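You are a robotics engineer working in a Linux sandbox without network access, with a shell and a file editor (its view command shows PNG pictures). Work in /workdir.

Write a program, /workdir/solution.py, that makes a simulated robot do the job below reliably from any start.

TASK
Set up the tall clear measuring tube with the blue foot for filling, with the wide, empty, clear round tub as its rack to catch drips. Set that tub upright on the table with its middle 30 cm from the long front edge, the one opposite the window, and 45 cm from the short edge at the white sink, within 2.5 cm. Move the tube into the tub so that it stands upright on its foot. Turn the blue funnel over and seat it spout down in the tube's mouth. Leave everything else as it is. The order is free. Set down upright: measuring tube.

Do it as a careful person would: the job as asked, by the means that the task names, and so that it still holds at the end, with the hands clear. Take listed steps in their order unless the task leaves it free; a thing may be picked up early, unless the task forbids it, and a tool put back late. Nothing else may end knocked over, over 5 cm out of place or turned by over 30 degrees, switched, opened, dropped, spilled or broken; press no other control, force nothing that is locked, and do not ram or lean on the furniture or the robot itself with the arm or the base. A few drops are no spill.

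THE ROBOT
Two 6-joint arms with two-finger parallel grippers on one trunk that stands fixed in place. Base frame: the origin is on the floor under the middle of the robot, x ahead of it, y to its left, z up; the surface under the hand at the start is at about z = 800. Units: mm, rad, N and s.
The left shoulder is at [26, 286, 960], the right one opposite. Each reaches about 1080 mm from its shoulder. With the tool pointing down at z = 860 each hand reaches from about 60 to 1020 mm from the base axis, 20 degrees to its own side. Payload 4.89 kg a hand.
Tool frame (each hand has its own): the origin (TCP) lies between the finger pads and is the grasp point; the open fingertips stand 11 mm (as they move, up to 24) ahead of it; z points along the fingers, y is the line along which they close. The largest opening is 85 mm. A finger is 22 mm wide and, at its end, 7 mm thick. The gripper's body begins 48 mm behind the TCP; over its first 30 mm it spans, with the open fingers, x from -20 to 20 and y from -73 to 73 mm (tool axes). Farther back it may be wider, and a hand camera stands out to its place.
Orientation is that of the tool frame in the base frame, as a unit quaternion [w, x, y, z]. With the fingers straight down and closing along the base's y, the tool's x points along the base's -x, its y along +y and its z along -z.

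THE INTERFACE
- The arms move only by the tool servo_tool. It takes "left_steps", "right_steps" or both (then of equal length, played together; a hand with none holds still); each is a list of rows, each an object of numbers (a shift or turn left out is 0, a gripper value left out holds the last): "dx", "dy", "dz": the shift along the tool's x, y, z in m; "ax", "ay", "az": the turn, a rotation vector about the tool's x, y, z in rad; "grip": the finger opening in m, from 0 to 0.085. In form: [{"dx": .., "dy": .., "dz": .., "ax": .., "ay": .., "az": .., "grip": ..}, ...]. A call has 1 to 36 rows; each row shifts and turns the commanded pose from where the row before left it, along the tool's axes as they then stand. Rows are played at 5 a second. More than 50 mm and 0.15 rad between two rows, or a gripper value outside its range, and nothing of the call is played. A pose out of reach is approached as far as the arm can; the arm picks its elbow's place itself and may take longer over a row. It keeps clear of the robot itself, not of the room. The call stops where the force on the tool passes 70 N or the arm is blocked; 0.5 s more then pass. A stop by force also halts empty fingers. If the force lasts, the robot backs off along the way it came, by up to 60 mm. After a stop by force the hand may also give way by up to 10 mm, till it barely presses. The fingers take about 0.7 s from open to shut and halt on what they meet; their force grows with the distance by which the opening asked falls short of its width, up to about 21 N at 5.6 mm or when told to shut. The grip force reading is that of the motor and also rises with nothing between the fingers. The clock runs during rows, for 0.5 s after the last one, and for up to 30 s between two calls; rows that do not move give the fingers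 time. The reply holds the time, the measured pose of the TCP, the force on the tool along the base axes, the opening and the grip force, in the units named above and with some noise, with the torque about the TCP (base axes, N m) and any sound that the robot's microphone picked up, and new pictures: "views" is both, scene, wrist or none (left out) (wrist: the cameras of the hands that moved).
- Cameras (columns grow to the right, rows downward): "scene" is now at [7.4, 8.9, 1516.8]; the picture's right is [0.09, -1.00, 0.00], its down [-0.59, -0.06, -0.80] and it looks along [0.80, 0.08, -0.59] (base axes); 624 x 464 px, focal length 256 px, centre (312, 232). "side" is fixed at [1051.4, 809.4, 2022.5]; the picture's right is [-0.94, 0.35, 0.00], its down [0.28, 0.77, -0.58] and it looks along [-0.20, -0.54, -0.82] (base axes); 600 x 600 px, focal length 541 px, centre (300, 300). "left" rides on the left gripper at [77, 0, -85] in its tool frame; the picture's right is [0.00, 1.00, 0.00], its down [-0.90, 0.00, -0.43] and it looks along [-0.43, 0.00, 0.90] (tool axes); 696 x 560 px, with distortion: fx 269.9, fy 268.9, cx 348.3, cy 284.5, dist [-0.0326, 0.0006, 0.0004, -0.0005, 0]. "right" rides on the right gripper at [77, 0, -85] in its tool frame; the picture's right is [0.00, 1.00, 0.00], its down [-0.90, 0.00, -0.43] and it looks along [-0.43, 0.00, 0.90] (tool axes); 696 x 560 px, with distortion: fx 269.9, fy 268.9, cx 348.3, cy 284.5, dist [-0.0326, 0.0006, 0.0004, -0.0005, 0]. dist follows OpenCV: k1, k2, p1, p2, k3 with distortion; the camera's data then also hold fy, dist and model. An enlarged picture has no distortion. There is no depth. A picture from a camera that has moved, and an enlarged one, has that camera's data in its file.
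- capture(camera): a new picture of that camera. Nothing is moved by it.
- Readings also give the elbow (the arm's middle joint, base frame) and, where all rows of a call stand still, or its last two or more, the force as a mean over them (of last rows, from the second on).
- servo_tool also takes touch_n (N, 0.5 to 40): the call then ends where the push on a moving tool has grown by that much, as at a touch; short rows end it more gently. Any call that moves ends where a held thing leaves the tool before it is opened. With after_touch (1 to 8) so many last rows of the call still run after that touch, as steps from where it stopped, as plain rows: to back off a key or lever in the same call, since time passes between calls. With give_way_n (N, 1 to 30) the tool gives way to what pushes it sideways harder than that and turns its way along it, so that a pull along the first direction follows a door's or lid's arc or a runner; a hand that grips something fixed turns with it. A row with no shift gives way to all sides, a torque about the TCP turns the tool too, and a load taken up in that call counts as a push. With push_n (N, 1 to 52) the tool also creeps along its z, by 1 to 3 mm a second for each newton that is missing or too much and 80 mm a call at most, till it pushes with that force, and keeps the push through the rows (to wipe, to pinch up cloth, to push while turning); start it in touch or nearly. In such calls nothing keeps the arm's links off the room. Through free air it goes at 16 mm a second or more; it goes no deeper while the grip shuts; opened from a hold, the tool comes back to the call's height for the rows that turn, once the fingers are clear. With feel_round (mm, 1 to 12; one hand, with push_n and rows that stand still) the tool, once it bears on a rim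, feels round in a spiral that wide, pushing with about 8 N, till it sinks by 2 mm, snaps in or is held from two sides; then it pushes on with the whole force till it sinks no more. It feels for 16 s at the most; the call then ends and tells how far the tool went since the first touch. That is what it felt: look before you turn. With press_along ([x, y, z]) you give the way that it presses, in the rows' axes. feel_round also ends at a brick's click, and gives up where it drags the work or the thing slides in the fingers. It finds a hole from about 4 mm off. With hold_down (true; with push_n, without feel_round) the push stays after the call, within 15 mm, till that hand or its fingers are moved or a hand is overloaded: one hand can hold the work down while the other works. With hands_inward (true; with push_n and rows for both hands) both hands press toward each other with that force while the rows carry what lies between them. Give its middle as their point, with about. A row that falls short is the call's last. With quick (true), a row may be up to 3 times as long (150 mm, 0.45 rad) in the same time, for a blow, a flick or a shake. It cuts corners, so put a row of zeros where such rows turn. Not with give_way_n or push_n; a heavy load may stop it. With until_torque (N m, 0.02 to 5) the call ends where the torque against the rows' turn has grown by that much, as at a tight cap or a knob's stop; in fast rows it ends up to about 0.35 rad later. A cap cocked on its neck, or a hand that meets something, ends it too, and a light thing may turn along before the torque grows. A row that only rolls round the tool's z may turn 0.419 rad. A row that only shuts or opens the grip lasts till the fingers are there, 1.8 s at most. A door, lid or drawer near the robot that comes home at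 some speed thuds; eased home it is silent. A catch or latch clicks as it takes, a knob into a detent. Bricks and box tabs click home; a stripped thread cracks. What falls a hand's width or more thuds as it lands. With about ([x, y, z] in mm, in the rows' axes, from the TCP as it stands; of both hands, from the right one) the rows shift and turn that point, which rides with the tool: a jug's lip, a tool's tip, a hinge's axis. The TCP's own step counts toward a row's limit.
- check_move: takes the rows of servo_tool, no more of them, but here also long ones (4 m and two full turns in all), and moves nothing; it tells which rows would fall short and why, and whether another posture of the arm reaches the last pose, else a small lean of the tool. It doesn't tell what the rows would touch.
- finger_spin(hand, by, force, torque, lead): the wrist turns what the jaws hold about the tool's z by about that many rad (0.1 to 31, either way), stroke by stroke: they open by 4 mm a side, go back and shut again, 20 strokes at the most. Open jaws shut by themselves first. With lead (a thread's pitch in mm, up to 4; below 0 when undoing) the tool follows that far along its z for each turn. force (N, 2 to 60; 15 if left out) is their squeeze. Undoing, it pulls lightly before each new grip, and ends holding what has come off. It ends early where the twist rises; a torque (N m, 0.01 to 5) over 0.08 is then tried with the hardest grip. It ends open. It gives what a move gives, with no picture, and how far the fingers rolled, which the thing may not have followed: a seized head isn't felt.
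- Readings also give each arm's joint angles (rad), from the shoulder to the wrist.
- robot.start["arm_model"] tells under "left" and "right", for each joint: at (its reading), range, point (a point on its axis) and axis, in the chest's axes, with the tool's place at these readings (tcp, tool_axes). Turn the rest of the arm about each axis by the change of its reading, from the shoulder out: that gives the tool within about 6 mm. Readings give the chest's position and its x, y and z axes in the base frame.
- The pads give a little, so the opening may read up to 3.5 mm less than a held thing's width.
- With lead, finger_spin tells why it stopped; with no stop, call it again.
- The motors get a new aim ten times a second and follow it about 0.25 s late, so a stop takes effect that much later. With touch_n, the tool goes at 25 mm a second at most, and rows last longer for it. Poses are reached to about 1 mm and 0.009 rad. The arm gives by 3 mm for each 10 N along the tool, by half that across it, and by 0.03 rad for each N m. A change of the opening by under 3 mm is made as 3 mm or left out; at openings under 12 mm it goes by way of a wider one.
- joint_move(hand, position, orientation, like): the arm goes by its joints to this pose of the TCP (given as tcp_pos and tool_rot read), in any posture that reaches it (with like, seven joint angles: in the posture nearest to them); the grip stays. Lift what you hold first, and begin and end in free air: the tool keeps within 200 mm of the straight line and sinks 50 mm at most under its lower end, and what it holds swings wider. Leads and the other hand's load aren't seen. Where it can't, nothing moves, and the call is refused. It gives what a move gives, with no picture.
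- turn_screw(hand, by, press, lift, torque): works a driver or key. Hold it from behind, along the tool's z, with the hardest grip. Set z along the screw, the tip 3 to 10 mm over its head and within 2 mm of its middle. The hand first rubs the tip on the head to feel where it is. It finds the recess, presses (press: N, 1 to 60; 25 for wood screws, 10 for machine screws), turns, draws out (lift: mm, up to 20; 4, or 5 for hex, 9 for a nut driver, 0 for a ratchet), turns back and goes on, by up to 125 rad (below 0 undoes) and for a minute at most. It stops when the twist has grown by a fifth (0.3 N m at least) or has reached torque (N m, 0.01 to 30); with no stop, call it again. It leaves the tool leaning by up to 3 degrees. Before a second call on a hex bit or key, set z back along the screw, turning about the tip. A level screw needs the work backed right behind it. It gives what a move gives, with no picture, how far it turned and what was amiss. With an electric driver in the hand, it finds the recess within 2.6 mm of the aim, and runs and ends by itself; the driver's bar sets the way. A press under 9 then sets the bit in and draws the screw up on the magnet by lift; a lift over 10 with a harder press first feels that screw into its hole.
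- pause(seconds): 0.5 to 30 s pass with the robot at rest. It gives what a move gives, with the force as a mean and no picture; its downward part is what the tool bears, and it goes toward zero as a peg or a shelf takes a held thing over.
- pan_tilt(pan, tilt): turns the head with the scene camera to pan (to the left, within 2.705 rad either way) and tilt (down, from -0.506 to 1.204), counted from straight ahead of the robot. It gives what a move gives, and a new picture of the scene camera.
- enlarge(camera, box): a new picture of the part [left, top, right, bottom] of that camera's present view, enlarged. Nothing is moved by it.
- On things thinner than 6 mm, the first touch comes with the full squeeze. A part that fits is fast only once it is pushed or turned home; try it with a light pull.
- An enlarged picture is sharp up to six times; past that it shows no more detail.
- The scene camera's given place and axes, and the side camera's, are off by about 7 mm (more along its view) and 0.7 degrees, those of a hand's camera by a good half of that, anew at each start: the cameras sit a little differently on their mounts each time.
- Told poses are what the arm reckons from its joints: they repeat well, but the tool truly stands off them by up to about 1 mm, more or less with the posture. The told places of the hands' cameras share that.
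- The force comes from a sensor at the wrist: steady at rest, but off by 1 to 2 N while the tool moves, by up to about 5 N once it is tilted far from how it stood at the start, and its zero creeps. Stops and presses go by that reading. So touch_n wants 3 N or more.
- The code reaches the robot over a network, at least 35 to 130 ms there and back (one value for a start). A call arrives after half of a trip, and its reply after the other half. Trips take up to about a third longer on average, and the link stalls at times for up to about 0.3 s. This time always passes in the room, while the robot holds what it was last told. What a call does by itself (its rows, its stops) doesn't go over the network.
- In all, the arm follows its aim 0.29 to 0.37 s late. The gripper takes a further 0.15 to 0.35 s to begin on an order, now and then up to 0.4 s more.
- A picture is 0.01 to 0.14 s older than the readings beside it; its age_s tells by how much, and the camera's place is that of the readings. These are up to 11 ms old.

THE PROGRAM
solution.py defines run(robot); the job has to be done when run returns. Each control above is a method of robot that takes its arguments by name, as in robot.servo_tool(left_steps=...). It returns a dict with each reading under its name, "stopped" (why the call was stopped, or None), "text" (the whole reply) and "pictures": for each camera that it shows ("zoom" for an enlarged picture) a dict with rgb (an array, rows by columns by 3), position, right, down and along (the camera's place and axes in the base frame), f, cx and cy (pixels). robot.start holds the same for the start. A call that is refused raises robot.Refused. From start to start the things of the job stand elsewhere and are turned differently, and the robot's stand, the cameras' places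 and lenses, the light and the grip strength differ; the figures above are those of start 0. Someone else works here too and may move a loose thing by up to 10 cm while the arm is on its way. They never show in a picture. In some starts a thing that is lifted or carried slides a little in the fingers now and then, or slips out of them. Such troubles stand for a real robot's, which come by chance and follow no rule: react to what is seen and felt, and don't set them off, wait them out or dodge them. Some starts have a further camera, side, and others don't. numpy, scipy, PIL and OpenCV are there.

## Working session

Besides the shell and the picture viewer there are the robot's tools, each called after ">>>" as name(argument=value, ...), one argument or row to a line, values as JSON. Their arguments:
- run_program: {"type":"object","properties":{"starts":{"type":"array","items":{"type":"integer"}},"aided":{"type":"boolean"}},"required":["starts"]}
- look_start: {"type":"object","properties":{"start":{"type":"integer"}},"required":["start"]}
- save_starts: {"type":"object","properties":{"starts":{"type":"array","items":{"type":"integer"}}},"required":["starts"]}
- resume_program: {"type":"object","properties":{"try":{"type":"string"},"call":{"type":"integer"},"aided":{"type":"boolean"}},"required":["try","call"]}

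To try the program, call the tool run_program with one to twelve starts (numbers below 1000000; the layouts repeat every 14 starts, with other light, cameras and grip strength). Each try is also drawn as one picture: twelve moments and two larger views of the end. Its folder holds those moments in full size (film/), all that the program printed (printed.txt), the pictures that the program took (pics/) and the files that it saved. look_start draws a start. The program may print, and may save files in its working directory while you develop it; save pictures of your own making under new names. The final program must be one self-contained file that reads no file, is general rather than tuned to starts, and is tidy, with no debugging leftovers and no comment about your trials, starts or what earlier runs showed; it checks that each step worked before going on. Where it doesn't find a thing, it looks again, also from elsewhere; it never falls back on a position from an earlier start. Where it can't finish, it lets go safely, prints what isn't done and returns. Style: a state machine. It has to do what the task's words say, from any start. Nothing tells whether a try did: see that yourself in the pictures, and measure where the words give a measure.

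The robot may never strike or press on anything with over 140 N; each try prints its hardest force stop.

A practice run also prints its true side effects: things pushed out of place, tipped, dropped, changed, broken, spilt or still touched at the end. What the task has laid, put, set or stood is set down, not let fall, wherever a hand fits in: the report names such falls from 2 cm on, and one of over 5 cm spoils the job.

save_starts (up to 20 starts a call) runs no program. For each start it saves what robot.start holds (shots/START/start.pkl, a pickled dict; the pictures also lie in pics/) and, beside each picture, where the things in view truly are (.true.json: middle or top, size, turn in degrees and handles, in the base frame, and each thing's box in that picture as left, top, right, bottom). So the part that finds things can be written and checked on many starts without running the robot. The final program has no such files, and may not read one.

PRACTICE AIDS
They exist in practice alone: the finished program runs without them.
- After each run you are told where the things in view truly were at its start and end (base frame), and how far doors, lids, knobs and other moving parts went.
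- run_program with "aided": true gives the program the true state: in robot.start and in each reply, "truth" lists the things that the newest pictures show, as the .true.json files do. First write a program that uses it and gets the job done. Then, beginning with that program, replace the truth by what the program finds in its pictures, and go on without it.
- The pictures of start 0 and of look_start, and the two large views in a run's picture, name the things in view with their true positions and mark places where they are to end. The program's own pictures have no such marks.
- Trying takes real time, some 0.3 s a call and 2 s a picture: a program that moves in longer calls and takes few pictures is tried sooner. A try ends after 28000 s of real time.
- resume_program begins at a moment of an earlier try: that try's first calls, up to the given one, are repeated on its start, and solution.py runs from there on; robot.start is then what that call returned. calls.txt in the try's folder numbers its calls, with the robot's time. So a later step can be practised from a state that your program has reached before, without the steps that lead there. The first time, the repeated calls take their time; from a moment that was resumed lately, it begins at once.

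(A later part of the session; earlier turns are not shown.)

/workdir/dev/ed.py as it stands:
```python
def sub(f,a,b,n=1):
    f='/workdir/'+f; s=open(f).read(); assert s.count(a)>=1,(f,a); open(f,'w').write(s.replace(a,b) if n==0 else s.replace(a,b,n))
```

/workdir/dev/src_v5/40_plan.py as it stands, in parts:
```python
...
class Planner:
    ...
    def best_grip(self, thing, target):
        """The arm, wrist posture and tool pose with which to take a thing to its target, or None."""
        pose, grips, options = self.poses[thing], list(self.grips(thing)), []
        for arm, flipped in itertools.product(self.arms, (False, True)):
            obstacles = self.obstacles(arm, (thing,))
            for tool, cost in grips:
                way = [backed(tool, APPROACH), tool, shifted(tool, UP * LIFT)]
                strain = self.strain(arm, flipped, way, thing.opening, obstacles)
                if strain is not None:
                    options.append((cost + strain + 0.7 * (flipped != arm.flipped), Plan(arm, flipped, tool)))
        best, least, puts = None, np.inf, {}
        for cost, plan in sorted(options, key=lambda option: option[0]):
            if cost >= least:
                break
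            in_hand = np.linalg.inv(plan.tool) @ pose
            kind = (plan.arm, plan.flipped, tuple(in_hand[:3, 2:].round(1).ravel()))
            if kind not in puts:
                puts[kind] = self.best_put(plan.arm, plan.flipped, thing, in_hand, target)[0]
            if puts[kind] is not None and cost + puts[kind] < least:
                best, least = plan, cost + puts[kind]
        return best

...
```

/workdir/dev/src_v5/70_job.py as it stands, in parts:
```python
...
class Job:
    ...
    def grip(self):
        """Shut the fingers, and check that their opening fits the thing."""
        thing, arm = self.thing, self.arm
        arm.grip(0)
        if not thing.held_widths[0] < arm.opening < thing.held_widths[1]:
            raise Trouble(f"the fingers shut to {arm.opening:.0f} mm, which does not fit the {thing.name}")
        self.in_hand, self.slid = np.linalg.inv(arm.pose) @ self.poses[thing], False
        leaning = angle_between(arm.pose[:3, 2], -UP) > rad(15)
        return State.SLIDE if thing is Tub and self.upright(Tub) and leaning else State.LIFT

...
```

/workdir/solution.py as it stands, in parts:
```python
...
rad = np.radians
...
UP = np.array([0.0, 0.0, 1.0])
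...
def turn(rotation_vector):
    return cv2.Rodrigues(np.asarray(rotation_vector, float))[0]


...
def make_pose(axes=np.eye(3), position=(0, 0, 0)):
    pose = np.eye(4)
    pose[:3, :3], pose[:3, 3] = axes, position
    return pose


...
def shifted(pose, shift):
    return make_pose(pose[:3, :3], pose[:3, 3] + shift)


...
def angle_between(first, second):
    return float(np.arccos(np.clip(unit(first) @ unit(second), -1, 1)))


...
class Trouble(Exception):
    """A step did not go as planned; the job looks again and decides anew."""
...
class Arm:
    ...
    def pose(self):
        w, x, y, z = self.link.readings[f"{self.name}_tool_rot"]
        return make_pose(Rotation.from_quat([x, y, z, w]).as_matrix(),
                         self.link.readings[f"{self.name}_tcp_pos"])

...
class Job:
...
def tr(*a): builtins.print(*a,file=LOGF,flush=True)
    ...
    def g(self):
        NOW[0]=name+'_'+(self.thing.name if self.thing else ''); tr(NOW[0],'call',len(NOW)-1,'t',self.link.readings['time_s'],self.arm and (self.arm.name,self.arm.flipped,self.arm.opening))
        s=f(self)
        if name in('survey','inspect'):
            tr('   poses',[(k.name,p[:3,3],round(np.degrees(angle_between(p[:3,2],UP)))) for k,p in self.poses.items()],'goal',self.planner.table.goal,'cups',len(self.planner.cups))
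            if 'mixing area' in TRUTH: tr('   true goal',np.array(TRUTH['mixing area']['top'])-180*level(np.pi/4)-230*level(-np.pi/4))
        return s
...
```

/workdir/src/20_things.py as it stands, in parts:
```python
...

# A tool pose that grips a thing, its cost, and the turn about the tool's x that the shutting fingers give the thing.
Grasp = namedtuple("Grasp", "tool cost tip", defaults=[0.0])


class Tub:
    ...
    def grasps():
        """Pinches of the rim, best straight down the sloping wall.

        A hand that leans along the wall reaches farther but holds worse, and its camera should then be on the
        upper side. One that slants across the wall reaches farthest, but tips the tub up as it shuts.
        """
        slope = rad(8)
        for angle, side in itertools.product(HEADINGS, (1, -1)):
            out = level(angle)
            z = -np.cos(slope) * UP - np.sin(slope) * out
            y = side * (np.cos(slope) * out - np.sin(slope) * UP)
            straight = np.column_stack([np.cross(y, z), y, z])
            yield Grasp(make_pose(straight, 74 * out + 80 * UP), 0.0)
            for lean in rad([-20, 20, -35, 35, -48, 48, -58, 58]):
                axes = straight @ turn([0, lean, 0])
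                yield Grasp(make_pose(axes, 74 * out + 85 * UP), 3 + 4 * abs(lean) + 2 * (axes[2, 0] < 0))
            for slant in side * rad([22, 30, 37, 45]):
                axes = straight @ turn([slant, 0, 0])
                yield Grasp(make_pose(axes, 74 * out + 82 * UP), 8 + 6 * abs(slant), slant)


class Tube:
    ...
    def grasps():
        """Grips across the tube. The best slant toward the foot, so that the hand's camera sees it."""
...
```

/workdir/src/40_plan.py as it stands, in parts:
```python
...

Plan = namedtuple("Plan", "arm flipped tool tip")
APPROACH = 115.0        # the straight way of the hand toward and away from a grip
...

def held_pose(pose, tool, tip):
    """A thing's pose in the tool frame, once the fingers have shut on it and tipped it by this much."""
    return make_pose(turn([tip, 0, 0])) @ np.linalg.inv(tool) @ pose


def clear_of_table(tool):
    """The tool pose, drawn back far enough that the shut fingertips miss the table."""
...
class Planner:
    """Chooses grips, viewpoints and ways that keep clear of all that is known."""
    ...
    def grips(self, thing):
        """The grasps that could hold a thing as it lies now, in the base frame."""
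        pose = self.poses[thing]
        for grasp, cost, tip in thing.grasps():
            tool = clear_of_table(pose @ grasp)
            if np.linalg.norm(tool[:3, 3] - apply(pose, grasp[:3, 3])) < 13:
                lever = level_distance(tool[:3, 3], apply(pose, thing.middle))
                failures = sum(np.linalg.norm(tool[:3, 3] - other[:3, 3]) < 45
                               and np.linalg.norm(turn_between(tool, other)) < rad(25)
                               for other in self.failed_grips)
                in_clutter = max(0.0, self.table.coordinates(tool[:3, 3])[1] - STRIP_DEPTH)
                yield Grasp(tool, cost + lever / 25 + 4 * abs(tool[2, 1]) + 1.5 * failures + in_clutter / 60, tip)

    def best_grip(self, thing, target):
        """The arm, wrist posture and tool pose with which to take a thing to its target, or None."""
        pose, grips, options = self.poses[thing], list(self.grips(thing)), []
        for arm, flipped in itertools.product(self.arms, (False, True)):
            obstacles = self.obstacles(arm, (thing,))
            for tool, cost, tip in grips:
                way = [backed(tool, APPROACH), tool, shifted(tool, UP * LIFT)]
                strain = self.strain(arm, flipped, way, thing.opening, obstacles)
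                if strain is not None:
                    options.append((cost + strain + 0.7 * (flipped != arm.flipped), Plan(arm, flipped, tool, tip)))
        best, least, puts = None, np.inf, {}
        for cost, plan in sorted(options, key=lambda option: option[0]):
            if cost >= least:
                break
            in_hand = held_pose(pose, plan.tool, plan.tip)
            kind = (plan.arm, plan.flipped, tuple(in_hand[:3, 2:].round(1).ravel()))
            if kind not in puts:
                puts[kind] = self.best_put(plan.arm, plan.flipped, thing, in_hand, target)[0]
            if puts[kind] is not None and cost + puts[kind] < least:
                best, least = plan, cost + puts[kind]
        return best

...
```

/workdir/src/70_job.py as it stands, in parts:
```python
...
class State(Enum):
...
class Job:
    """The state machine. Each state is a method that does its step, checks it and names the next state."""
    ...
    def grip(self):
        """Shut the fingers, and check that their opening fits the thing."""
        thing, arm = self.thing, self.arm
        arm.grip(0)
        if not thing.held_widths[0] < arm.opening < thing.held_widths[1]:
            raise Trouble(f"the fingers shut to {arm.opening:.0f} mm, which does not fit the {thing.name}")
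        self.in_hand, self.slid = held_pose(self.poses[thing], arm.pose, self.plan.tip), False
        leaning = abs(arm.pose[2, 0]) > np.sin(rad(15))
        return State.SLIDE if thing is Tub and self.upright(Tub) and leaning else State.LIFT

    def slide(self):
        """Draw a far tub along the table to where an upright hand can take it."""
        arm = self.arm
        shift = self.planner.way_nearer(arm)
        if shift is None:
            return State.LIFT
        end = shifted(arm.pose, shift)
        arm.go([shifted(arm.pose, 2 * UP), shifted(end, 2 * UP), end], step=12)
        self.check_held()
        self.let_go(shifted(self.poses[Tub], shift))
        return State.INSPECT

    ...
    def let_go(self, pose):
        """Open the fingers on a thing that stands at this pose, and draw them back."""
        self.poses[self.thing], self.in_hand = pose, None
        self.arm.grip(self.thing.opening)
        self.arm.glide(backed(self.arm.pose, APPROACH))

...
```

>>> run_program(
  starts=[7,11,21,25,35,39,49,53,12,2,8,26],
  aided=true,
)

```text
start 7: the program ran to its end; ended at 90 s after 50 calls; force stops 0; side effects: none; picture: runs/029_start7/film.png
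truly, at the start (base frame, mm): clean dye tub middle [1079.0, 290.0, 846.0], turned 32.0 degrees; mixing area top [1174.0, -127.0, 800.0], turned -135.0 degrees; measuring cylinder middle [568.0, -245.0, 925.0], turned 159.0 degrees; funnel middle [916.0, 151.0, 862.0], turned -141.0 degrees
truly, at the end (base frame, mm): clean dye tub middle [884.0, -89.0, 846.0], turned -9.0 degrees; mixing area top [1174.0, -127.0, 800.0], turned -135.0 degrees; measuring cylinder middle [568.0, -245.0, 925.0], turned 159.0 degrees; funnel middle [916.0, 151.0, 862.0], turned -141.0 degrees
truly, parts that move: kettle lid turns from 0 (shut) to 82 (open) degrees: -0 at the start, -0 to -0 on the way, -0 at the end; kitchen scale tare button slides from 0 (shut) to 2 (open) mm: -0 at the start, -0 to -0 on the way, -0 at the end; plant sprayer trigger turns from 0 (shut) to 20 (open) degrees: -0 at the start, -0 to -0 on the way, -0 at the end
Not done: the tube does not stand in the tub; the funnel is not seated in the tube

start 11: the program ran to its end; ended at 92 s after 50 calls; force stops 0; side effects: none; picture: runs/029_start11/film.png
truly, at the start (base frame, mm): clean dye tub middle [1067.0, 418.0, 846.0], turned 69.0 degrees; mixing area top [1138.0, -92.0, 800.0], turned -135.0 degrees; measuring cylinder middle [675.0, 6.0, 925.0], turned -171.0 degrees; funnel middle [823.0, 235.0, 862.0], turned -41.0 degrees
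truly, at the end (base frame, mm): clean dye tub middle [849.0, -52.0, 846.0], turned -13.0 degrees; mixing area top [1138.0, -92.0, 800.0], turned -135.0 degrees; measuring cylinder middle [675.0, 6.0, 925.0], turned -171.0 degrees; funnel middle [823.0, 235.0, 862.0], turned -41.0 degrees
truly, parts that move: kettle lid turns from 0 (shut) to 82 (open) degrees: -0 at the start, -0 to -0 on the way, -0 at the end; kitchen scale tare button slides from 0 (shut) to 2 (open) mm: -0 at the start, -0 to -0 on the way, -0 at the end; plant sprayer trigger turns from 0 (shut) to 20 (open) degrees: -0 at the start, -0 to -0 on the way, -0 at the end
Not done: the tube does not stand in the tub; the funnel is not seated in the tube

start 21: the program ran to its end; ended at 144 s after 80 calls; force stops 0; side effects: none; picture: runs/029_start21/film.png
truly, at the start (base frame, mm): clean dye tub middle [1079.0, 290.0, 846.0], turned 32.0 degrees; mixing area top [1174.0, -127.0, 800.0], turned -135.0 degrees; measuring cylinder middle [568.0, -245.0, 925.0], turned 159.0 degrees; funnel middle [916.0, 151.0, 862.0], turned -141.0 degrees
truly, at the end (base frame, mm): clean dye tub middle [883.0, -89.0, 846.0], turned 20.0 degrees; mixing area top [1174.0, -127.0, 800.0], turned -135.0 degrees; measuring cylinder middle [568.0, -245.0, 925.0], turned 159.0 degrees; funnel middle [916.0, 151.0, 862.0], turned -141.0 degrees
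truly, parts that move: kettle lid turns from 0 (shut) to 82 (open) degrees: -0 at the start, -0 to -0 on the way, -0 at the end; kitchen scale tare button slides from 0 (shut) to 2 (open) mm: -0 at the start, -0 to -0 on the way, -0 at the end; plant sprayer trigger turns from 0 (shut) to 20 (open) degrees: -0 at the start, -0 to -0 on the way, -0 at the end
approach: the tub is not seen where it should be
Not done: the tube does not stand in the tub; the funnel is not seated in the tube

start 25: the program ran to its end; ended at 308 s after 165 calls; force stops 0; side effects: tub clean tipped; picture: runs/029_start25/film.png
truly, at the start (base frame, mm): clean dye tub middle [1067.0, 418.0, 846.0], turned 69.0 degrees; mixing area top [1138.0, -92.0, 800.0], turned -135.0 degrees; measuring cylinder middle [675.0, 6.0, 925.0], turned -171.0 degrees; funnel middle [823.0, 235.0, 862.0], turned -41.0 degrees
truly, at the end (base frame, mm): clean dye tub middle [1221.0, 365.0, 867.0], turned 91.0 degrees; mixing area top [1138.0, -92.0, 800.0], turned -135.0 degrees; measuring cylinder middle [675.0, 6.0, 925.0], turned -171.0 degrees; funnel middle [823.0, 235.0, 862.0], turned -41.0 degrees
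truly, parts that move: kettle lid turns from 0 (shut) to 82 (open) degrees: -0 at the start, -0 to -0 on the way, -0 at the end; kitchen scale tare button slides from 0 (shut) to 2 (open) mm: -0 at the start, -0 to -0 on the way, -0 at the end
approach: the tub is not seen where it should be
lift: the left arm stopped: stopped in row 7 (left hand): the held thing left the tool; the commanded pose is now the measured one
choose: no hand can take the tub where it lies
choose: no hand can take the tub where it lies
choose: no hand can take the tub where it lies
choose: no hand can take the tub where it lies
choose: no hand can take the tub where it lies
Not done: the tub is not at its place; the tube does not stand in the tub; the funnel is not seated in the tube; the last state could not be checked

start 35: the program ran to its end; ended at 168 s after 95 calls; force stops 0; side effects: none; picture: runs/029_start35/film.png
truly, at the start (base frame, mm): clean dye tub middle [1079.0, 290.0, 846.0], turned 32.0 degrees; mixing area top [1174.0, -127.0, 800.0], turned -135.0 degrees; measuring cylinder middle [568.0, -245.0, 925.0], turned 159.0 degrees; funnel middle [916.0, 151.0, 862.0], turned -141.0 degrees
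truly, at the end (base frame, mm): clean dye tub middle [883.0, -86.0, 846.0], turned 98.0 degrees; mixing area top [1174.0, -127.0, 800.0], turned -135.0 degrees; measuring cylinder middle [568.0, -245.0, 925.0], turned 159.0 degrees; funnel middle [916.0, 151.0, 862.0], turned -141.0 degrees
truly, parts that move: kettle lid turns from 0 (shut) to 82 (open) degrees: -0 at the start, -0 to -0 on the way, -0 at the end; kitchen scale tare button slides from 0 (shut) to 2 (open) mm: -0 at the start, -0 to -0 on the way, -0 at the end; plant sprayer trigger turns from 0 (shut) to 20 (open) degrees: -0 at the start, -0 to -0 on the way, -0 at the end
aim: the tub has turned in the hand
carry: the left arm stopped: stopped in row 7 (left hand): the held thing left the tool; the commanded pose is now the measured one
Not done: the tube does not stand in the tub; the funnel is not seated in the tube

start 39: the program ran to its end; ended at 91 s after 50 calls; force stops 0; side effects: none; picture: runs/029_start39/film.png
truly, at the start (base frame, mm): clean dye tub middle [1067.0, 418.0, 846.0], turned 69.0 degrees; mixing area top [1138.0, -92.0, 800.0], turned -135.0 degrees; measuring cylinder middle [675.0, 6.0, 925.0], turned -171.0 degrees; funnel middle [823.0, 235.0, 862.0], turned -41.0 degrees
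truly, at the end (base frame, mm): clean dye tub middle [845.0, -51.0, 846.0], turned -1.0 degrees; mixing area top [1138.0, -92.0, 800.0], turned -135.0 degrees; measuring cylinder middle [675.0, 6.0, 925.0], turned -171.0 degrees; funnel middle [823.0, 235.0, 862.0], turned -41.0 degrees
truly, parts that move: kettle lid turns from 0 (shut) to 82 (open) degrees: -0 at the start, -0 to -0 on the way, -0 at the end; kitchen scale tare button slides from 0 (shut) to 2 (open) mm: -0 at the start, -0 to -0 on the way, -0 at the end; plant sprayer trigger turns from 0 (shut) to 20 (open) degrees: -0 at the start, -0 to -0 on the way, -0 at the end
Not done: the tube does not stand in the tub; the funnel is not seated in the tube

start 49: the program ran to its end; ended at 91 s after 50 calls; force stops 0; side effects: none; picture: runs/029_start49/film.png
truly, at the start (base frame, mm): clean dye tub middle [1079.0, 290.0, 846.0], turned 32.0 degrees; mixing area top [1174.0, -127.0, 800.0], turned -135.0 degrees; measuring cylinder middle [568.0, -245.0, 925.0], turned 159.0 degrees; funnel middle [916.0, 151.0, 862.0], turned -141.0 degrees
truly, at the end (base frame, mm): clean dye tub middle [886.0, -88.0, 846.0], turned 16.0 degrees; mixing area top [1174.0, -127.0, 800.0], turned -135.0 degrees; measuring cylinder middle [568.0, -245.0, 925.0], turned 159.0 degrees; funnel middle [916.0, 151.0, 862.0], turned -141.0 degrees
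truly, parts that move: kettle lid turns from 0 (shut) to 82 (open) degrees: -0 at the start, -0 to -0 on the way, -0 at the end; kitchen scale tare button slides from 0 (shut) to 2 (open) mm: -0 at the start, -0 to -0 on the way, -0 at the end; plant sprayer trigger turns from 0 (shut) to 20 (open) degrees: -0 at the start, -0 to -0 on the way, -0 at the end
Not done: the tube does not stand in the tub; the funnel is not seated in the tube

start 53: the program ran to its end; ended at 93 s after 50 calls; force stops 0; side effects: none; picture: runs/029_start53/film.png
truly, at the start (base frame, mm): clean dye tub middle [1067.0, 418.0, 846.0], turned 69.0 degrees; mixing area top [1138.0, -92.0, 800.0], turned -135.0 degrees; measuring cylinder middle [675.0, 6.0, 925.0], turned -171.0 degrees; funnel middle [823.0, 235.0, 862.0], turned -41.0 degrees
truly, at the end (base frame, mm): clean dye tub middle [847.0, -52.0, 846.0], turned -13.0 degrees; mixing area top [1138.0, -92.0, 800.0], turned -135.0 degrees; measuring cylinder middle [675.0, 6.0, 925.0], turned -171.0 degrees; funnel middle [823.0, 235.0, 862.0], turned -41.0 degrees
truly, parts that move: kettle lid turns from 0 (shut) to 82 (open) degrees: -0 at the start, -0 to -0 on the way, -0 at the end; kitchen scale tare button slides from 0 (shut) to 2 (open) mm: -0 at the start, -0 to -0 on the way, -0 at the end; plant sprayer trigger turns from 0 (shut) to 20 (open) degrees: -0 at the start, -0 to -0 on the way, -0 at the end
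Not done: the tube does not stand in the tub; the funnel is not seated in the tube

start 12: the program ran to its end; ended at 90 s after 50 calls; force stops 0; side effects: none; picture: runs/029_start12/film.png
truly, at the start (base frame, mm): clean dye tub middle [1018.0, 318.0, 846.0], turned -75.0 degrees; mixing area top [1103.0, -127.0, 800.0], turned -135.0 degrees; measuring cylinder middle [511.0, -239.0, 925.0], turned -158.0 degrees; funnel middle [744.0, 164.0, 862.0], turned -147.0 degrees
truly, at the end (base frame, mm): clean dye tub middle [810.0, -86.0, 846.0], turned -127.0 degrees; mixing area top [1103.0, -127.0, 800.0], turned -135.0 degrees; measuring cylinder middle [511.0, -239.0, 925.0], turned -158.0 degrees; funnel middle [744.0, 164.0, 862.0], turned -147.0 degrees
truly, parts that move: kitchen scale tare button slides from 0 (shut) to 2 (open) mm: -0 at the start, -0 to -0 on the way, -0 at the end; kettle lid turns from 0 (shut) to 82 (open) degrees: -0 at the start, -0 to -0 on the way, -0 at the end; plant sprayer trigger turns from 0 (shut) to 20 (open) degrees: -0 at the start, -0 to -0 on the way, -0 at the end
Not done: the tube does not stand in the tub; the funnel is not seated in the tube

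start 2: the program ran to its end; ended at 148 s after 81 calls; force stops 0; side effects: none; picture: runs/029_start2/film.png
truly, at the start (base frame, mm): clean dye tub middle [1016.0, 296.0, 846.0], turned -129.0 degrees; mixing area top [1103.0, -127.0, 800.0], turned -135.0 degrees; measuring cylinder middle [441.0, -192.0, 925.0], turned 26.0 degrees; funnel middle [662.0, 35.0, 862.0], turned -176.0 degrees
truly, at the end (base frame, mm): clean dye tub middle [815.0, -87.0, 846.0], turned -121.0 degrees; mixing area top [1103.0, -127.0, 800.0], turned -135.0 degrees; measuring cylinder middle [441.0, -192.0, 925.0], turned 26.0 degrees; funnel middle [662.0, 35.0, 862.0], turned -176.0 degrees
truly, parts that move: kitchen scale tare button slides from 0 (shut) to 2 (open) mm: -0 at the start, -0 to -0 on the way, -0 at the end; kettle lid turns from 0 (shut) to 82 (open) degrees: -0 at the start, -0 to -0 on the way, -0 at the end; plant sprayer trigger turns from 0 (shut) to 20 (open) degrees: -0 at the start, -0 to -0 on the way, -0 at the end
approach: the tub is not seen where it should be
Not done: the tube does not stand in the tub; the funnel is not seated in the tube

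start 8: the program ran to its end; ended at 87 s after 50 calls; force stops 0; side effects: none; picture: runs/029_start8/film.png
truly, at the start (base frame, mm): clean dye tub middle [996.0, 282.0, 846.0], turned -165.0 degrees; mixing area top [1068.0, -162.0, 800.0], turned -135.0 degrees; measuring cylinder middle [575.0, -104.0, 925.0], turned 51.0 degrees; funnel middle [627.0, 60.0, 862.0], turned -66.0 degrees
truly, at the end (base frame, mm): clean dye tub middle [778.0, -121.0, 846.0], turned 149.0 degrees; mixing area top [1068.0, -162.0, 800.0], turned -135.0 degrees; measuring cylinder middle [575.0, -104.0, 925.0], turned 51.0 degrees; funnel middle [627.0, 60.0, 862.0], turned -66.0 degrees
truly, parts that move: kitchen scale tare button slides from 0 (shut) to 2 (open) mm: -0 at the start, -0 to -0 on the way, -0 at the end; kettle lid turns from 0 (shut) to 82 (open) degrees: -0 at the start, -0 to -0 on the way, -0 at the end; plant sprayer trigger turns from 0 (shut) to 20 (open) degrees: -0 at the start, -0 to -0 on the way, -0 at the end
Not done: the tube does not stand in the tub; the funnel is not seated in the tube

start 26: the program ran to its end; ended at 152 s after 80 calls; force stops 0; side effects: none; picture: runs/029_start26/film.png
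truly, at the start (base frame, mm): clean dye tub middle [1018.0, 318.0, 846.0], turned -75.0 degrees; mixing area top [1103.0, -127.0, 800.0], turned -135.0 degrees; measuring cylinder middle [511.0, -239.0, 925.0], turned -158.0 degrees; funnel middle [744.0, 164.0, 862.0], turned -148.0 degrees
truly, at the end (base frame, mm): clean dye tub middle [812.0, -88.0, 846.0], turned -139.0 degrees; mixing area top [1103.0, -127.0, 800.0], turned -135.0 degrees; measuring cylinder middle [511.0, -239.0, 925.0], turned -158.0 degrees; funnel middle [744.0, 164.0, 862.0], turned -148.0 degrees
truly, parts that move: kitchen scale tare button slides from 0 (shut) to 2 (open) mm: -0 at the start, -0 to -0 on the way, -0 at the end; kettle lid turns from 0 (shut) to 82 (open) degrees: -0 at the start, -0 to -0 on the way, -0 at the end; plant sprayer trigger turns from 0 (shut) to 20 (open) degrees: -0 at the start, -0 to -0 on the way, -0 at the end
approach: the tub is not seen where it should be
Not done: the tube does not stand in the tub; the funnel is not seated in the tube
```

```bash
cd /workdir && for s in 7 11 21 25 35 39 49 53 12 2 8 26; do echo "== $s"; awk '/PITCH/{p=1} /^put_tub|^survey/{p=0} p' runs/029_start$s/trace.txt | sed 's/array//g; s/  */ /g; s/call [0-9]* t [0-9.]*//; s/yaw [-0-9.]* //; s/truth tub/T/; s/held Tub pic [0-9]* //; s/lead \[[^]]*\]//; s/(.left., False,/w/;s/\.0//g' | grep -v "^grip_tub\|fit Tub" | head -11 | cut -c1-75 | tr '\n' '|'; echo; done
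```

```text
== 7
 PITCH 52 tip 30| T [1084, 285, 857] tilt 11 [792, 922]|lift_tub  w 15.1)| T [1084, 285, 927] tilt 11 [861, 992]| n 1 q 0.86 seen 87  d [-17.1 -1. -35.3] turn 18.9|carry_tub  w 15.1)| T [884, -88, 905] tilt 1 [857, 952]|aim_tub  w 15.1)| T [885, -88, 905] tilt 1 [857, 953]| n 2 q 0.92 seen 172  d [-0.5 -1.2 -0.2] turn 0.9| T [885, -89, 866] tilt 0 [819, 913]|
== 11
 PITCH 60 tip -22| T [1072, 418, 872] tilt 22 [791, 953]|lift_tub  w 3.9)| T [1072, 418, 942] tilt 22 [861, 1023]| n 1 q 0.84 seen 78  d [ 4.9 -0.9 -4.5] turn 2.9|carry_tub  w 3.9)| T [846, -48, 908] tilt 2 [859, 958]|aim_tub  w 3.9)| T [846, -48, 908] tilt 2 [858, 958]| T [846, -48, 908] tilt 2 [859, 958]| n 2 q 0.97 seen 168  d [-1.1 5.1 2.7] turn 2.7|
== 21
 PITCH 45 tip 37| T [1051, 206, 892] tilt 40 [794, 991]|lift_tub  w 5.3)| T [1051, 206, 962] tilt 40 [864, 1061]| n 1 q 0.77 seen 67  d [ 1.1 -6.3 -1.2] turn 4.1|carry_tub  w 5.3)| T [881, -91, 902] tilt 1 [854, 949]|aim_tub  w 5.3)| T [881, -90, 902] tilt 1 [855, 949]| T [881, -91, 902] tilt 1 [855, 949]| n 2 q 0.96 seen 144  d [-2.8 -2.6 -4.1] turn 0.9|
== 25
 PITCH 52 tip -30| T [1066, 327, 883] tilt 31 [791, 975]|lift_tub  w 4.1)| stopped: stopped in row 7 (left hand): the held thing left the tool; the c| T [1221, 364, 867] tilt 73 [754, 979]|## lift: the left arm stopped: stopped in row 7 (left hand): the held thing|recover_tub  w 0)| T [1221, 365, 867] tilt 73 [754, 979]|
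== 35
 PITCH 60 tip 22| T [1079, 291, 851] tilt 5 [797, 905]|lift_tub  w 15.3)| T [1079, 291, 921] tilt 5 [867, 975]| n 1 q 0.72 seen 78  d [0. 9.4 2.4] turn 8|carry_tub  w 15.3)| T [869, -87, 883] tilt 19 [809, 957]|aim_tub  w 15.3)| T [869, -87, 882] tilt 19 [808, 956]| T [869, -87, 882] tilt 19 [809, 956]| n 2 q 0.96 seen 140  d [-31.8 -2.3 -19.5] turn 19.3|
== 39
 PITCH 37 tip -45| T [1076, 418, 902] tilt 48 [795, 1009]|lift_tub  w 3.5)| T [1076, 418, 972] tilt 48 [865, 1079]| n 1 q 0.86 seen 84  d [ 8.6 0.9 -8.6] turn 1.1|carry_tub  w 3.5)| T [847, -56, 909] tilt 5 [854, 963]|aim_tub  w 3.2)| T [848, -55, 909] tilt 5 [854, 963]| n 2 q 0.94 seen 168  d [ 3.5 -9.2 2.9] turn 6.2| T [844, -50, 867] tilt 1 [818, 915]|
== 49
 PITCH 37 tip 45| T [1090, 288, 864] tilt 19 [787, 942]|lift_tub  w 16.1)| T [1090, 287, 935] tilt 19 [857, 1012]| n 1 q 0.82 seen 85  d [ -9.7 3.9 -55.4] turn 26.6|carry_tub  w 16.1)| T [888, -90, 904] tilt 1 [856, 952]|aim_tub  w 16.1)| T [889, -90, 904] tilt 1 [856, 953]| n 2 q 0.83 seen 157  d [ 2.6 -2.4 0.1] turn 1.7| T [885, -88, 865] tilt 1 [817, 913]|
== 53
 PITCH 60 tip -22| T [1072, 414, 872] tilt 22 [793, 952]|lift_tub  w 4.4)| T [1072, 416, 943] tilt 22 [862, 1023]| n 1 q 0.87 seen 77  d [ 4.3 -4.5 -6. ] turn 2.6|carry_tub  w 4)| T [846, -49, 908] tilt 2 [859, 957]|aim_tub  w 4)| T [846, -49, 908] tilt 2 [860, 957]| T [846, -49, 908] tilt 2 [859, 957]| n 2 q 0.96 seen 166  d [0.1 1.7 1.6] turn 0.2|
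== 12
 PITCH 52 tip 30| T [1026, 313, 883] tilt 31 [796, 970]|lift_tub  w 4.5)| T [1026, 313, 953] tilt 31 [866, 1040]| n 1 q 0.75 seen 86  d [ 3.1 -7.4 -4.9] turn 2.7|carry_tub  w 4.5)| T [811, -84, 910] tilt 1 [861, 958]|aim_tub  w 3.8)| n 2 q 0.94 seen 165  d [4.4 2.2 0.8] turn 2.4| T [810, -85, 868] tilt 1 [821, 915]| n 2 q 0.97 seen 162  d [ 0.2 -0.3 -0.9] turn 0.1|
== 2
 PITCH 37 tip -45| T [990, 251, 865] tilt 19 [787, 942]|lift_tub  w 16.1)| T [991, 251, 934] tilt 19 [857, 1012]| n 1 q 0.88 seen 87  d [-11.1 0. -54.6] turn 26.4|carry_tub  w 16.1)| T [815, -86, 904] tilt 1 [856, 951]|aim_tub  w 16.1)| T [815, -86, 904] tilt 1 [856, 952]| n 2 q 0.92 seen 152  d [ 1.6 -2.6 1.7] turn 1.9| T [815, -86, 864] tilt 2 [813, 914]|
== 8
 PITCH 60 tip 22| T [1004, 282, 872] tilt 23 [791, 953]|lift_tub  w 5.7)| T [1003, 283, 941] tilt 23 [860, 1022]| n 1 q 0.90 seen 76  d [ 3.4 1.2 -4.6] turn 1.7|carry_tub  w 5.7)| T [777, -120, 904] tilt 1 [856, 952]|aim_tub  w 5.7)| T [778, -120, 904] tilt 1 [856, 952]| T [778, -120, 904] tilt 1 [857, 952]| n 2 q 0.96 seen 157  d [ 1.6 1.2 -4.2] turn 1.3|
== 26
 PITCH 37 tip 45| T [1086, 395, 904] tilt 50 [808, 1000]|lift_tub  w 3.2)| T [1086, 395, 974] tilt 50 [877, 1070]| T [1086, 395, 973] tilt 50 [877, 1070]| n 1 q 0.80 seen 74  d [ 2. -0.3 -3.3] turn 1.8|carry_tub  w 3.2)| T [813, -89, 900] tilt 5 [845, 954]|aim_tub  w 3.2)| n 2 q 0.96 seen 165  d [ 0.1 -3.6 -8. ] turn 4.2| T [812, -87, 866] tilt 0 [819, 913]|
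```

```bash
cd /workdir && python3 - <<'EOF'
exec(open('dev/ed.py').read())
sub('src/20_things.py','''# A tool pose that grips a thing, its cost, and the turn about the tool's x that the shutting fingers give the thing.
Grasp = namedtuple("Grasp", "tool cost tip", defaults=[0.0])
''','''# A tool pose that grips a thing, its cost, and the gap that the fingers keep if they are not to squeeze.
Grasp = namedtuple("Grasp", "tool cost gap", defaults=[0.0])
''')
sub('src/20_things.py','''        upper side. One that slants across the wall reaches farthest, but tips the tub up as it shuts.
''','''        upper side. One that slants across the wall reaches farthest; a squeeze would then tip the tub up, so the
        fingers close loosely, which is enough to draw it along.
''')
sub('src/20_things.py','''            for slant in side * rad([22, 30, 37, 45]):
                axes = straight @ turn([slant, 0, 0])
                yield Grasp(make_pose(axes, 74 * out + 82 * UP), 8 + 6 * abs(slant), slant)
''','''            for slant in rad([30, 37, 45]):
                axes = straight @ turn([side * slant, 0, 0])
                yield Grasp(make_pose(axes, 74 * out + 80 * UP), 8 + 6 * slant, gap=20.0)
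''')
sub('src/40_plan.py','''"arm flipped tool tip"''','''"arm flipped tool gap"''')
sub('src/40_plan.py','''def held_pose(pose, tool, tip):
    """A thing's pose in the tool frame, once the fingers have shut on it and tipped it by this much."""
    return make_pose(turn([tip, 0, 0])) @ np.linalg.inv(tool) @ pose


''','')
sub('src/40_plan.py','for grasp, cost, tip in thing.grasps():','for grasp, cost, gap in thing.grasps():')
sub('src/40_plan.py','in_clutter / 60, tip)','in_clutter / 60, gap)')
sub('src/40_plan.py','for tool, cost, tip in grips:','for tool, cost, gap in grips:')
sub('src/40_plan.py','Plan(arm, flipped, tool, tip)','Plan(arm, flipped, tool, gap)')
sub('src/40_plan.py','in_hand = held_pose(pose, plan.tool, plan.tip)','in_hand = np.linalg.inv(plan.tool) @ pose')
sub('src/70_job.py','''        arm.grip(0)
''','''        arm.grip(self.plan.gap)
''')
sub('src/70_job.py','''        self.in_hand, self.slid = held_pose(self.poses[thing], arm.pose, self.plan.tip), False
        leaning = abs(arm.pose[2, 0]) > np.sin(rad(15))
''','''        self.in_hand, self.slid = np.linalg.inv(arm.pose) @ self.poses[thing], False
        leaning = angle_between(arm.pose[:3, 2], -UP) > rad(15)
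''')
sub('src/70_job.py','''        if shift is None:
            return State.LIFT
        end = shifted(arm.pose, shift)
''','''        if shift is None and self.plan.gap:
            self.let_go(self.poses[Tub])
            raise Trouble("there is no free way to draw the tub nearer")
        if shift is None:
            return State.LIFT
        end = shifted(arm.pose, shift)
''')
EOF
cat > dev/slant.py <<'EOF'
_g=Tub.grasps
def only():
    if JOB[0].moves>1 and JOB[0].__dict__.get('dragged'): return _g()
    gs=[g for g in _g() if g.gap]; costs=sorted({round(g.cost,3) for g in gs})
    k=int(JOB[0].link.robot.start['left_tcp_pos'][0]*10+JOB[0].link.robot.start['right_tcp_pos'][1]*10)%len(costs)
    return [g for g in gs if round(g.cost,3)==costs[k]]
Tub.grasps=staticmethod(only)
_grip=Job.grip
def grip(s):
    tr('   PITCH %.0f'%(np.degrees(np.arcsin(-s.arm.pose[2,2])))); s.dragged=True; return _grip(s)
Job.grip=grip
_w=Planner.way_nearer
def wn(s,arm):
    r=_w(s,arm); tr('   SHIFT',r,None if r is None else round(np.degrees(angle_between(-r,arm.pose[:3,2]*[1,1,0])))); return r
Planner.way_nearer=wn
_c=Job.choose
def choose(s): return State.END if s.__dict__.get('dragged') else _c(s)
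Job.choose=choose
EOF
dev/build.sh dev; cat dev/slant.py >> solution.py; python3 -m py_compile solution.py; grep -n "lying\|upright" src/40_plan.py | head
```

```text
(no output)
```

>>> run_program(
  starts=[7,11,21,25,35,39,49,53],
  aided=true,
)

```text
start 7: the program ran to its end; ended at 80 s after 41 calls; force stops 0; side effects: none; picture: runs/030_start7/film.png
truly, at the start (base frame, mm): clean dye tub middle [1079.0, 290.0, 846.0], turned 32.0 degrees; mixing area top [1174.0, -127.0, 800.0], turned -135.0 degrees; measuring cylinder middle [568.0, -245.0, 925.0], turned 159.0 degrees; funnel middle [916.0, 151.0, 862.0], turned -141.0 degrees
truly, at the end (base frame, mm): clean dye tub middle [989.0, 312.0, 846.0], turned 30.0 degrees; mixing area top [1174.0, -127.0, 800.0], turned -135.0 degrees; measuring cylinder middle [568.0, -245.0, 925.0], turned 159.0 degrees; funnel middle [916.0, 151.0, 862.0], turned -141.0 degrees
truly, parts that move: kettle lid turns from 0 (shut) to 82 (open) degrees: -0 at the start, -0 to -0 on the way, -0 at the end; kitchen scale tare button slides from 0 (shut) to 2 (open) mm: -0 at the start, -0 to -0 on the way, -0 at the end
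Not done: the tub is not at its place; the tube does not stand in the tub; the funnel is not seated in the tube

start 11: the program ran to its end; ended at 139 s after 71 calls; force stops 0; side effects: none; picture: runs/030_start11/film.png
truly, at the start (base frame, mm): clean dye tub middle [1067.0, 418.0, 846.0], turned 69.0 degrees; mixing area top [1138.0, -92.0, 800.0], turned -135.0 degrees; measuring cylinder middle [675.0, 6.0, 925.0], turned -171.0 degrees; funnel middle [823.0, 235.0, 862.0], turned -41.0 degrees
truly, at the end (base frame, mm): clean dye tub middle [941.0, 338.0, 846.0], turned 69.0 degrees; mixing area top [1138.0, -92.0, 800.0], turned -135.0 degrees; measuring cylinder middle [675.0, 6.0, 925.0], turned -171.0 degrees; funnel middle [823.0, 235.0, 862.0], turned -41.0 degrees
truly, parts that move: kettle lid turns from 0 (shut) to 82 (open) degrees: -0 at the start, -0 to -0 on the way, -0 at the end; kitchen scale tare button slides from 0 (shut) to 2 (open) mm: -0 at the start, -0 to -0 on the way, -0 at the end
approach: the tub is not seen where it should be
Not done: the tub is not at its place; the tube does not stand in the tub; the funnel is not seated in the tube

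start 21: the program ran to its end; ended at 79 s after 41 calls; force stops 0; side effects: none; picture: runs/030_start21/film.png
truly, at the start (base frame, mm): clean dye tub middle [1079.0, 290.0, 846.0], turned 32.0 degrees; mixing area top [1174.0, -127.0, 800.0], turned -135.0 degrees; measuring cylinder middle [568.0, -245.0, 925.0], turned 159.0 degrees; funnel middle [916.0, 151.0, 862.0], turned -141.0 degrees
truly, at the end (base frame, mm): clean dye tub middle [994.0, 314.0, 846.0], turned 31.0 degrees; mixing area top [1174.0, -127.0, 800.0], turned -135.0 degrees; measuring cylinder middle [568.0, -245.0, 925.0], turned 159.0 degrees; funnel middle [916.0, 151.0, 862.0], turned -141.0 degrees
truly, parts that move: kettle lid turns from 0 (shut) to 82 (open) degrees: -0 at the start, -0 to -0 on the way, -0 at the end; kitchen scale tare button slides from 0 (shut) to 2 (open) mm: -0 at the start, -0 to -0 on the way, -0 at the end
Not done: the tub is not at its place; the tube does not stand in the tub; the funnel is not seated in the tube

start 25: the program ran to its end; ended at 79 s after 41 calls; force stops 0; side effects: none; picture: runs/030_start25/film.png
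truly, at the start (base frame, mm): clean dye tub middle [1067.0, 418.0, 846.0], turned 69.0 degrees; mixing area top [1138.0, -92.0, 800.0], turned -135.0 degrees; measuring cylinder middle [675.0, 6.0, 925.0], turned -171.0 degrees; funnel middle [823.0, 235.0, 862.0], turned -41.0 degrees
truly, at the end (base frame, mm): clean dye tub middle [968.0, 364.0, 846.0], turned 68.0 degrees; mixing area top [1138.0, -92.0, 800.0], turned -135.0 degrees; measuring cylinder middle [675.0, 6.0, 925.0], turned -171.0 degrees; funnel middle [823.0, 235.0, 862.0], turned -41.0 degrees
truly, parts that move: kettle lid turns from 0 (shut) to 82 (open) degrees: -0 at the start, -0 to -0 on the way, -0 at the end; kitchen scale tare button slides from 0 (shut) to 2 (open) mm: -0 at the start, -0 to -0 on the way, -0 at the end
Not done: the tub is not at its place; the tube does not stand in the tub; the funnel is not seated in the tube

start 35: the program ran to its end; ended at 80 s after 41 calls; force stops 0; side effects: none; picture: runs/030_start35/film.png
truly, at the start (base frame, mm): clean dye tub middle [1079.0, 290.0, 846.0], turned 32.0 degrees; mixing area top [1174.0, -127.0, 800.0], turned -135.0 degrees; measuring cylinder middle [568.0, -245.0, 925.0], turned 159.0 degrees; funnel middle [916.0, 151.0, 862.0], turned -141.0 degrees
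truly, at the end (base frame, mm): clean dye tub middle [988.0, 317.0, 846.0], turned 34.0 degrees; mixing area top [1174.0, -127.0, 800.0], turned -135.0 degrees; measuring cylinder middle [568.0, -245.0, 925.0], turned 159.0 degrees; funnel middle [916.0, 151.0, 862.0], turned -141.0 degrees
truly, parts that move: kettle lid turns from 0 (shut) to 82 (open) degrees: -0 at the start, -0 to -0 on the way, -0 at the end; kitchen scale tare button slides from 0 (shut) to 2 (open) mm: -0 at the start, -0 to -0 on the way, -0 at the end
Not done: the tub is not at its place; the tube does not stand in the tub; the funnel is not seated in the tube

start 39: the program ran to its end; ended at 81 s after 41 calls; force stops 0; side effects: none; picture: runs/030_start39/film.png
truly, at the start (base frame, mm): clean dye tub middle [1067.0, 418.0, 846.0], turned 69.0 degrees; mixing area top [1138.0, -92.0, 800.0], turned -135.0 degrees; measuring cylinder middle [675.0, 6.0, 925.0], turned -171.0 degrees; funnel middle [823.0, 235.0, 862.0], turned -41.0 degrees
truly, at the end (base frame, mm): clean dye tub middle [952.0, 352.0, 846.0], turned 69.0 degrees; mixing area top [1138.0, -92.0, 800.0], turned -135.0 degrees; measuring cylinder middle [675.0, 6.0, 925.0], turned -171.0 degrees; funnel middle [823.0, 235.0, 862.0], turned -41.0 degrees
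truly, parts that move: kettle lid turns from 0 (shut) to 82 (open) degrees: -0 at the start, -0 to -0 on the way, -0 at the end; kitchen scale tare button slides from 0 (shut) to 2 (open) mm: -0 at the start, -0 to -0 on the way, -0 at the end
Not done: the tub is not at its place; the tube does not stand in the tub; the funnel is not seated in the tube

start 49: the program ran to its end; ended at 80 s after 41 calls; force stops 0; side effects: none; picture: runs/030_start49/film.png
truly, at the start (base frame, mm): clean dye tub middle [1079.0, 290.0, 846.0], turned 32.0 degrees; mixing area top [1174.0, -127.0, 800.0], turned -135.0 degrees; measuring cylinder middle [568.0, -245.0, 925.0], turned 159.0 degrees; funnel middle [916.0, 151.0, 862.0], turned -141.0 degrees
truly, at the end (base frame, mm): clean dye tub middle [993.0, 317.0, 846.0], turned 34.0 degrees; mixing area top [1174.0, -127.0, 800.0], turned -135.0 degrees; measuring cylinder middle [568.0, -245.0, 925.0], turned 159.0 degrees; funnel middle [916.0, 151.0, 862.0], turned -141.0 degrees
truly, parts that move: kettle lid turns from 0 (shut) to 82 (open) degrees: -0 at the start, -0 to -0 on the way, -0 at the end; kitchen scale tare button slides from 0 (shut) to 2 (open) mm: -0 at the start, -0 to -0 on the way, -0 at the end
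Not done: the tub is not at its place; the tube does not stand in the tub; the funnel is not seated in the tube

start 53: the program ran to its end; ended at 82 s after 41 calls; force stops 0; side effects: none; picture: runs/030_start53/film.png
truly, at the start (base frame, mm): clean dye tub middle [1067.0, 418.0, 846.0], turned 69.0 degrees; mixing area top [1138.0, -92.0, 800.0], turned -135.0 degrees; measuring cylinder middle [675.0, 6.0, 925.0], turned -171.0 degrees; funnel middle [823.0, 235.0, 862.0], turned -41.0 degrees
truly, at the end (base frame, mm): clean dye tub middle [959.0, 356.0, 846.0], turned 71.0 degrees; mixing area top [1138.0, -92.0, 800.0], turned -135.0 degrees; measuring cylinder middle [675.0, 6.0, 925.0], turned -171.0 degrees; funnel middle [823.0, 235.0, 862.0], turned -41.0 degrees
truly, parts that move: kettle lid turns from 0 (shut) to 82 (open) degrees: -0 at the start, -0 to -0 on the way, -0 at the end; kitchen scale tare button slides from 0 (shut) to 2 (open) mm: -0 at the start, -0 to -0 on the way, -0 at the end
Not done: the tub is not at its place; the tube does not stand in the tub; the funnel is not seated in the tube
```

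```bash
cd /workdir && for s in 7 11 21 25 35 39 49 53; do echo "== $s"; awk '/PITCH/{p=1} /poses/{p=0} p' runs/030_start$s/trace.txt | sed 's/array//g; s/  */ /g; s/call [0-9]* t [0-9.]*//; s/yaw [-0-9.]* //; s/truth tub/T/; s/fit Tub pic [0-9]* n . //; s/seen [0-9]* pos \[[^]]*\]//; s/(.left., False,/w/;s/\.0//g' | grep -v "^grip_tub" | head -11 | cut -c1-75 | tr '\n' '|'; echo; done
```

```text
== 7
 PITCH 52| T [1079, 288, 848] tilt 2 [798, 898]|slide_tub  w 19.9)| SHIFT [-88.5 25. 0. ] 6| T [990, 312, 848] tilt 2 [798, 898]| T [989, 312, 846] tilt 0 [800, 892]|inspect_tub  w 44)| q 0.99  d [-1.2 -2.2 0. ] tilt 0|
== 11
 PITCH 52| T [1062, 362, 848] tilt 2 [799, 897]|slide_tub  w 20.3)| SHIFT [-119.5 -25.2 0. ] 12| T [942, 338, 848] tilt 2 [799, 896]| T [941, 338, 846] tilt 0 [800, 892]|inspect_tub  w 44.5)| q 0.98  d [-0. 1.4 0. ] tilt 0|
== 21
 PITCH 45| T [1085, 289, 853] tilt 9 [792, 914]|slide_tub  w 20.5)| SHIFT [-85.7 24.8 0. ] 5| T [998, 312, 853] tilt 8 [792, 913]| T [994, 314, 846] tilt 0 [800, 892]|inspect_tub  w 44.5)| q 0.98  d [ 2.5 -0.9 0. ] tilt 0|
== 25
 PITCH 45| T [1071, 418, 852] tilt 8 [794, 911]|slide_tub  w 19.7)| SHIFT [-98.6 -55.7 0. ] 27| T [972, 364, 853] tilt 9 [793, 913]| T [968, 364, 846] tilt 0 [800, 892]|inspect_tub  w 44.7)| q 0.99  d [ 0.1 -0.5 0. ] tilt 0|
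== 35
 PITCH 45| T [1081, 296, 850] tilt 5 [795, 905]|slide_tub  w 20.4)| SHIFT [-89.7 25.9 0. ] 17| T [991, 316, 851] tilt 6 [795, 907]| T [988, 317, 846] tilt 0 [800, 892]|inspect_tub  w 44.5)| q 0.99  d [-0.1 2. 0. ] tilt 0|
== 39
 PITCH 52| T [1066, 418, 849] tilt 3 [797, 900]|slide_tub  w 19.8)| SHIFT [-112. -65.8 0. ] 30| T [954, 352, 848] tilt 3 [798, 898]| T [952, 352, 846] tilt 0 [800, 892]|inspect_tub  w 44.5)| q 0.98  d [-2. -0.8 0. ] tilt 0|
== 49
 PITCH 37| T [1083, 296, 854] tilt 10 [791, 916]|slide_tub  w 20.4)| SHIFT [-85.2 26.3 0. ] 21| T [999, 319, 853] tilt 9 [792, 914]| T [993, 317, 846] tilt 0 [800, 892]|inspect_tub  w 44.4)| q 0.99  d [1.6 2.6 0. ] tilt 0|
== 53
 PITCH 37| T [1075, 410, 854] tilt 10 [792, 917]|slide_tub  w 20)| SHIFT [-108.2 -65.7 0. ] 22| T [965, 358, 854] tilt 9 [791, 916]| T [959, 356, 846] tilt 0 [800, 892]|inspect_tub  w 44)| q 0.99  d [2.3 2.6 0. ] tilt 0|
```

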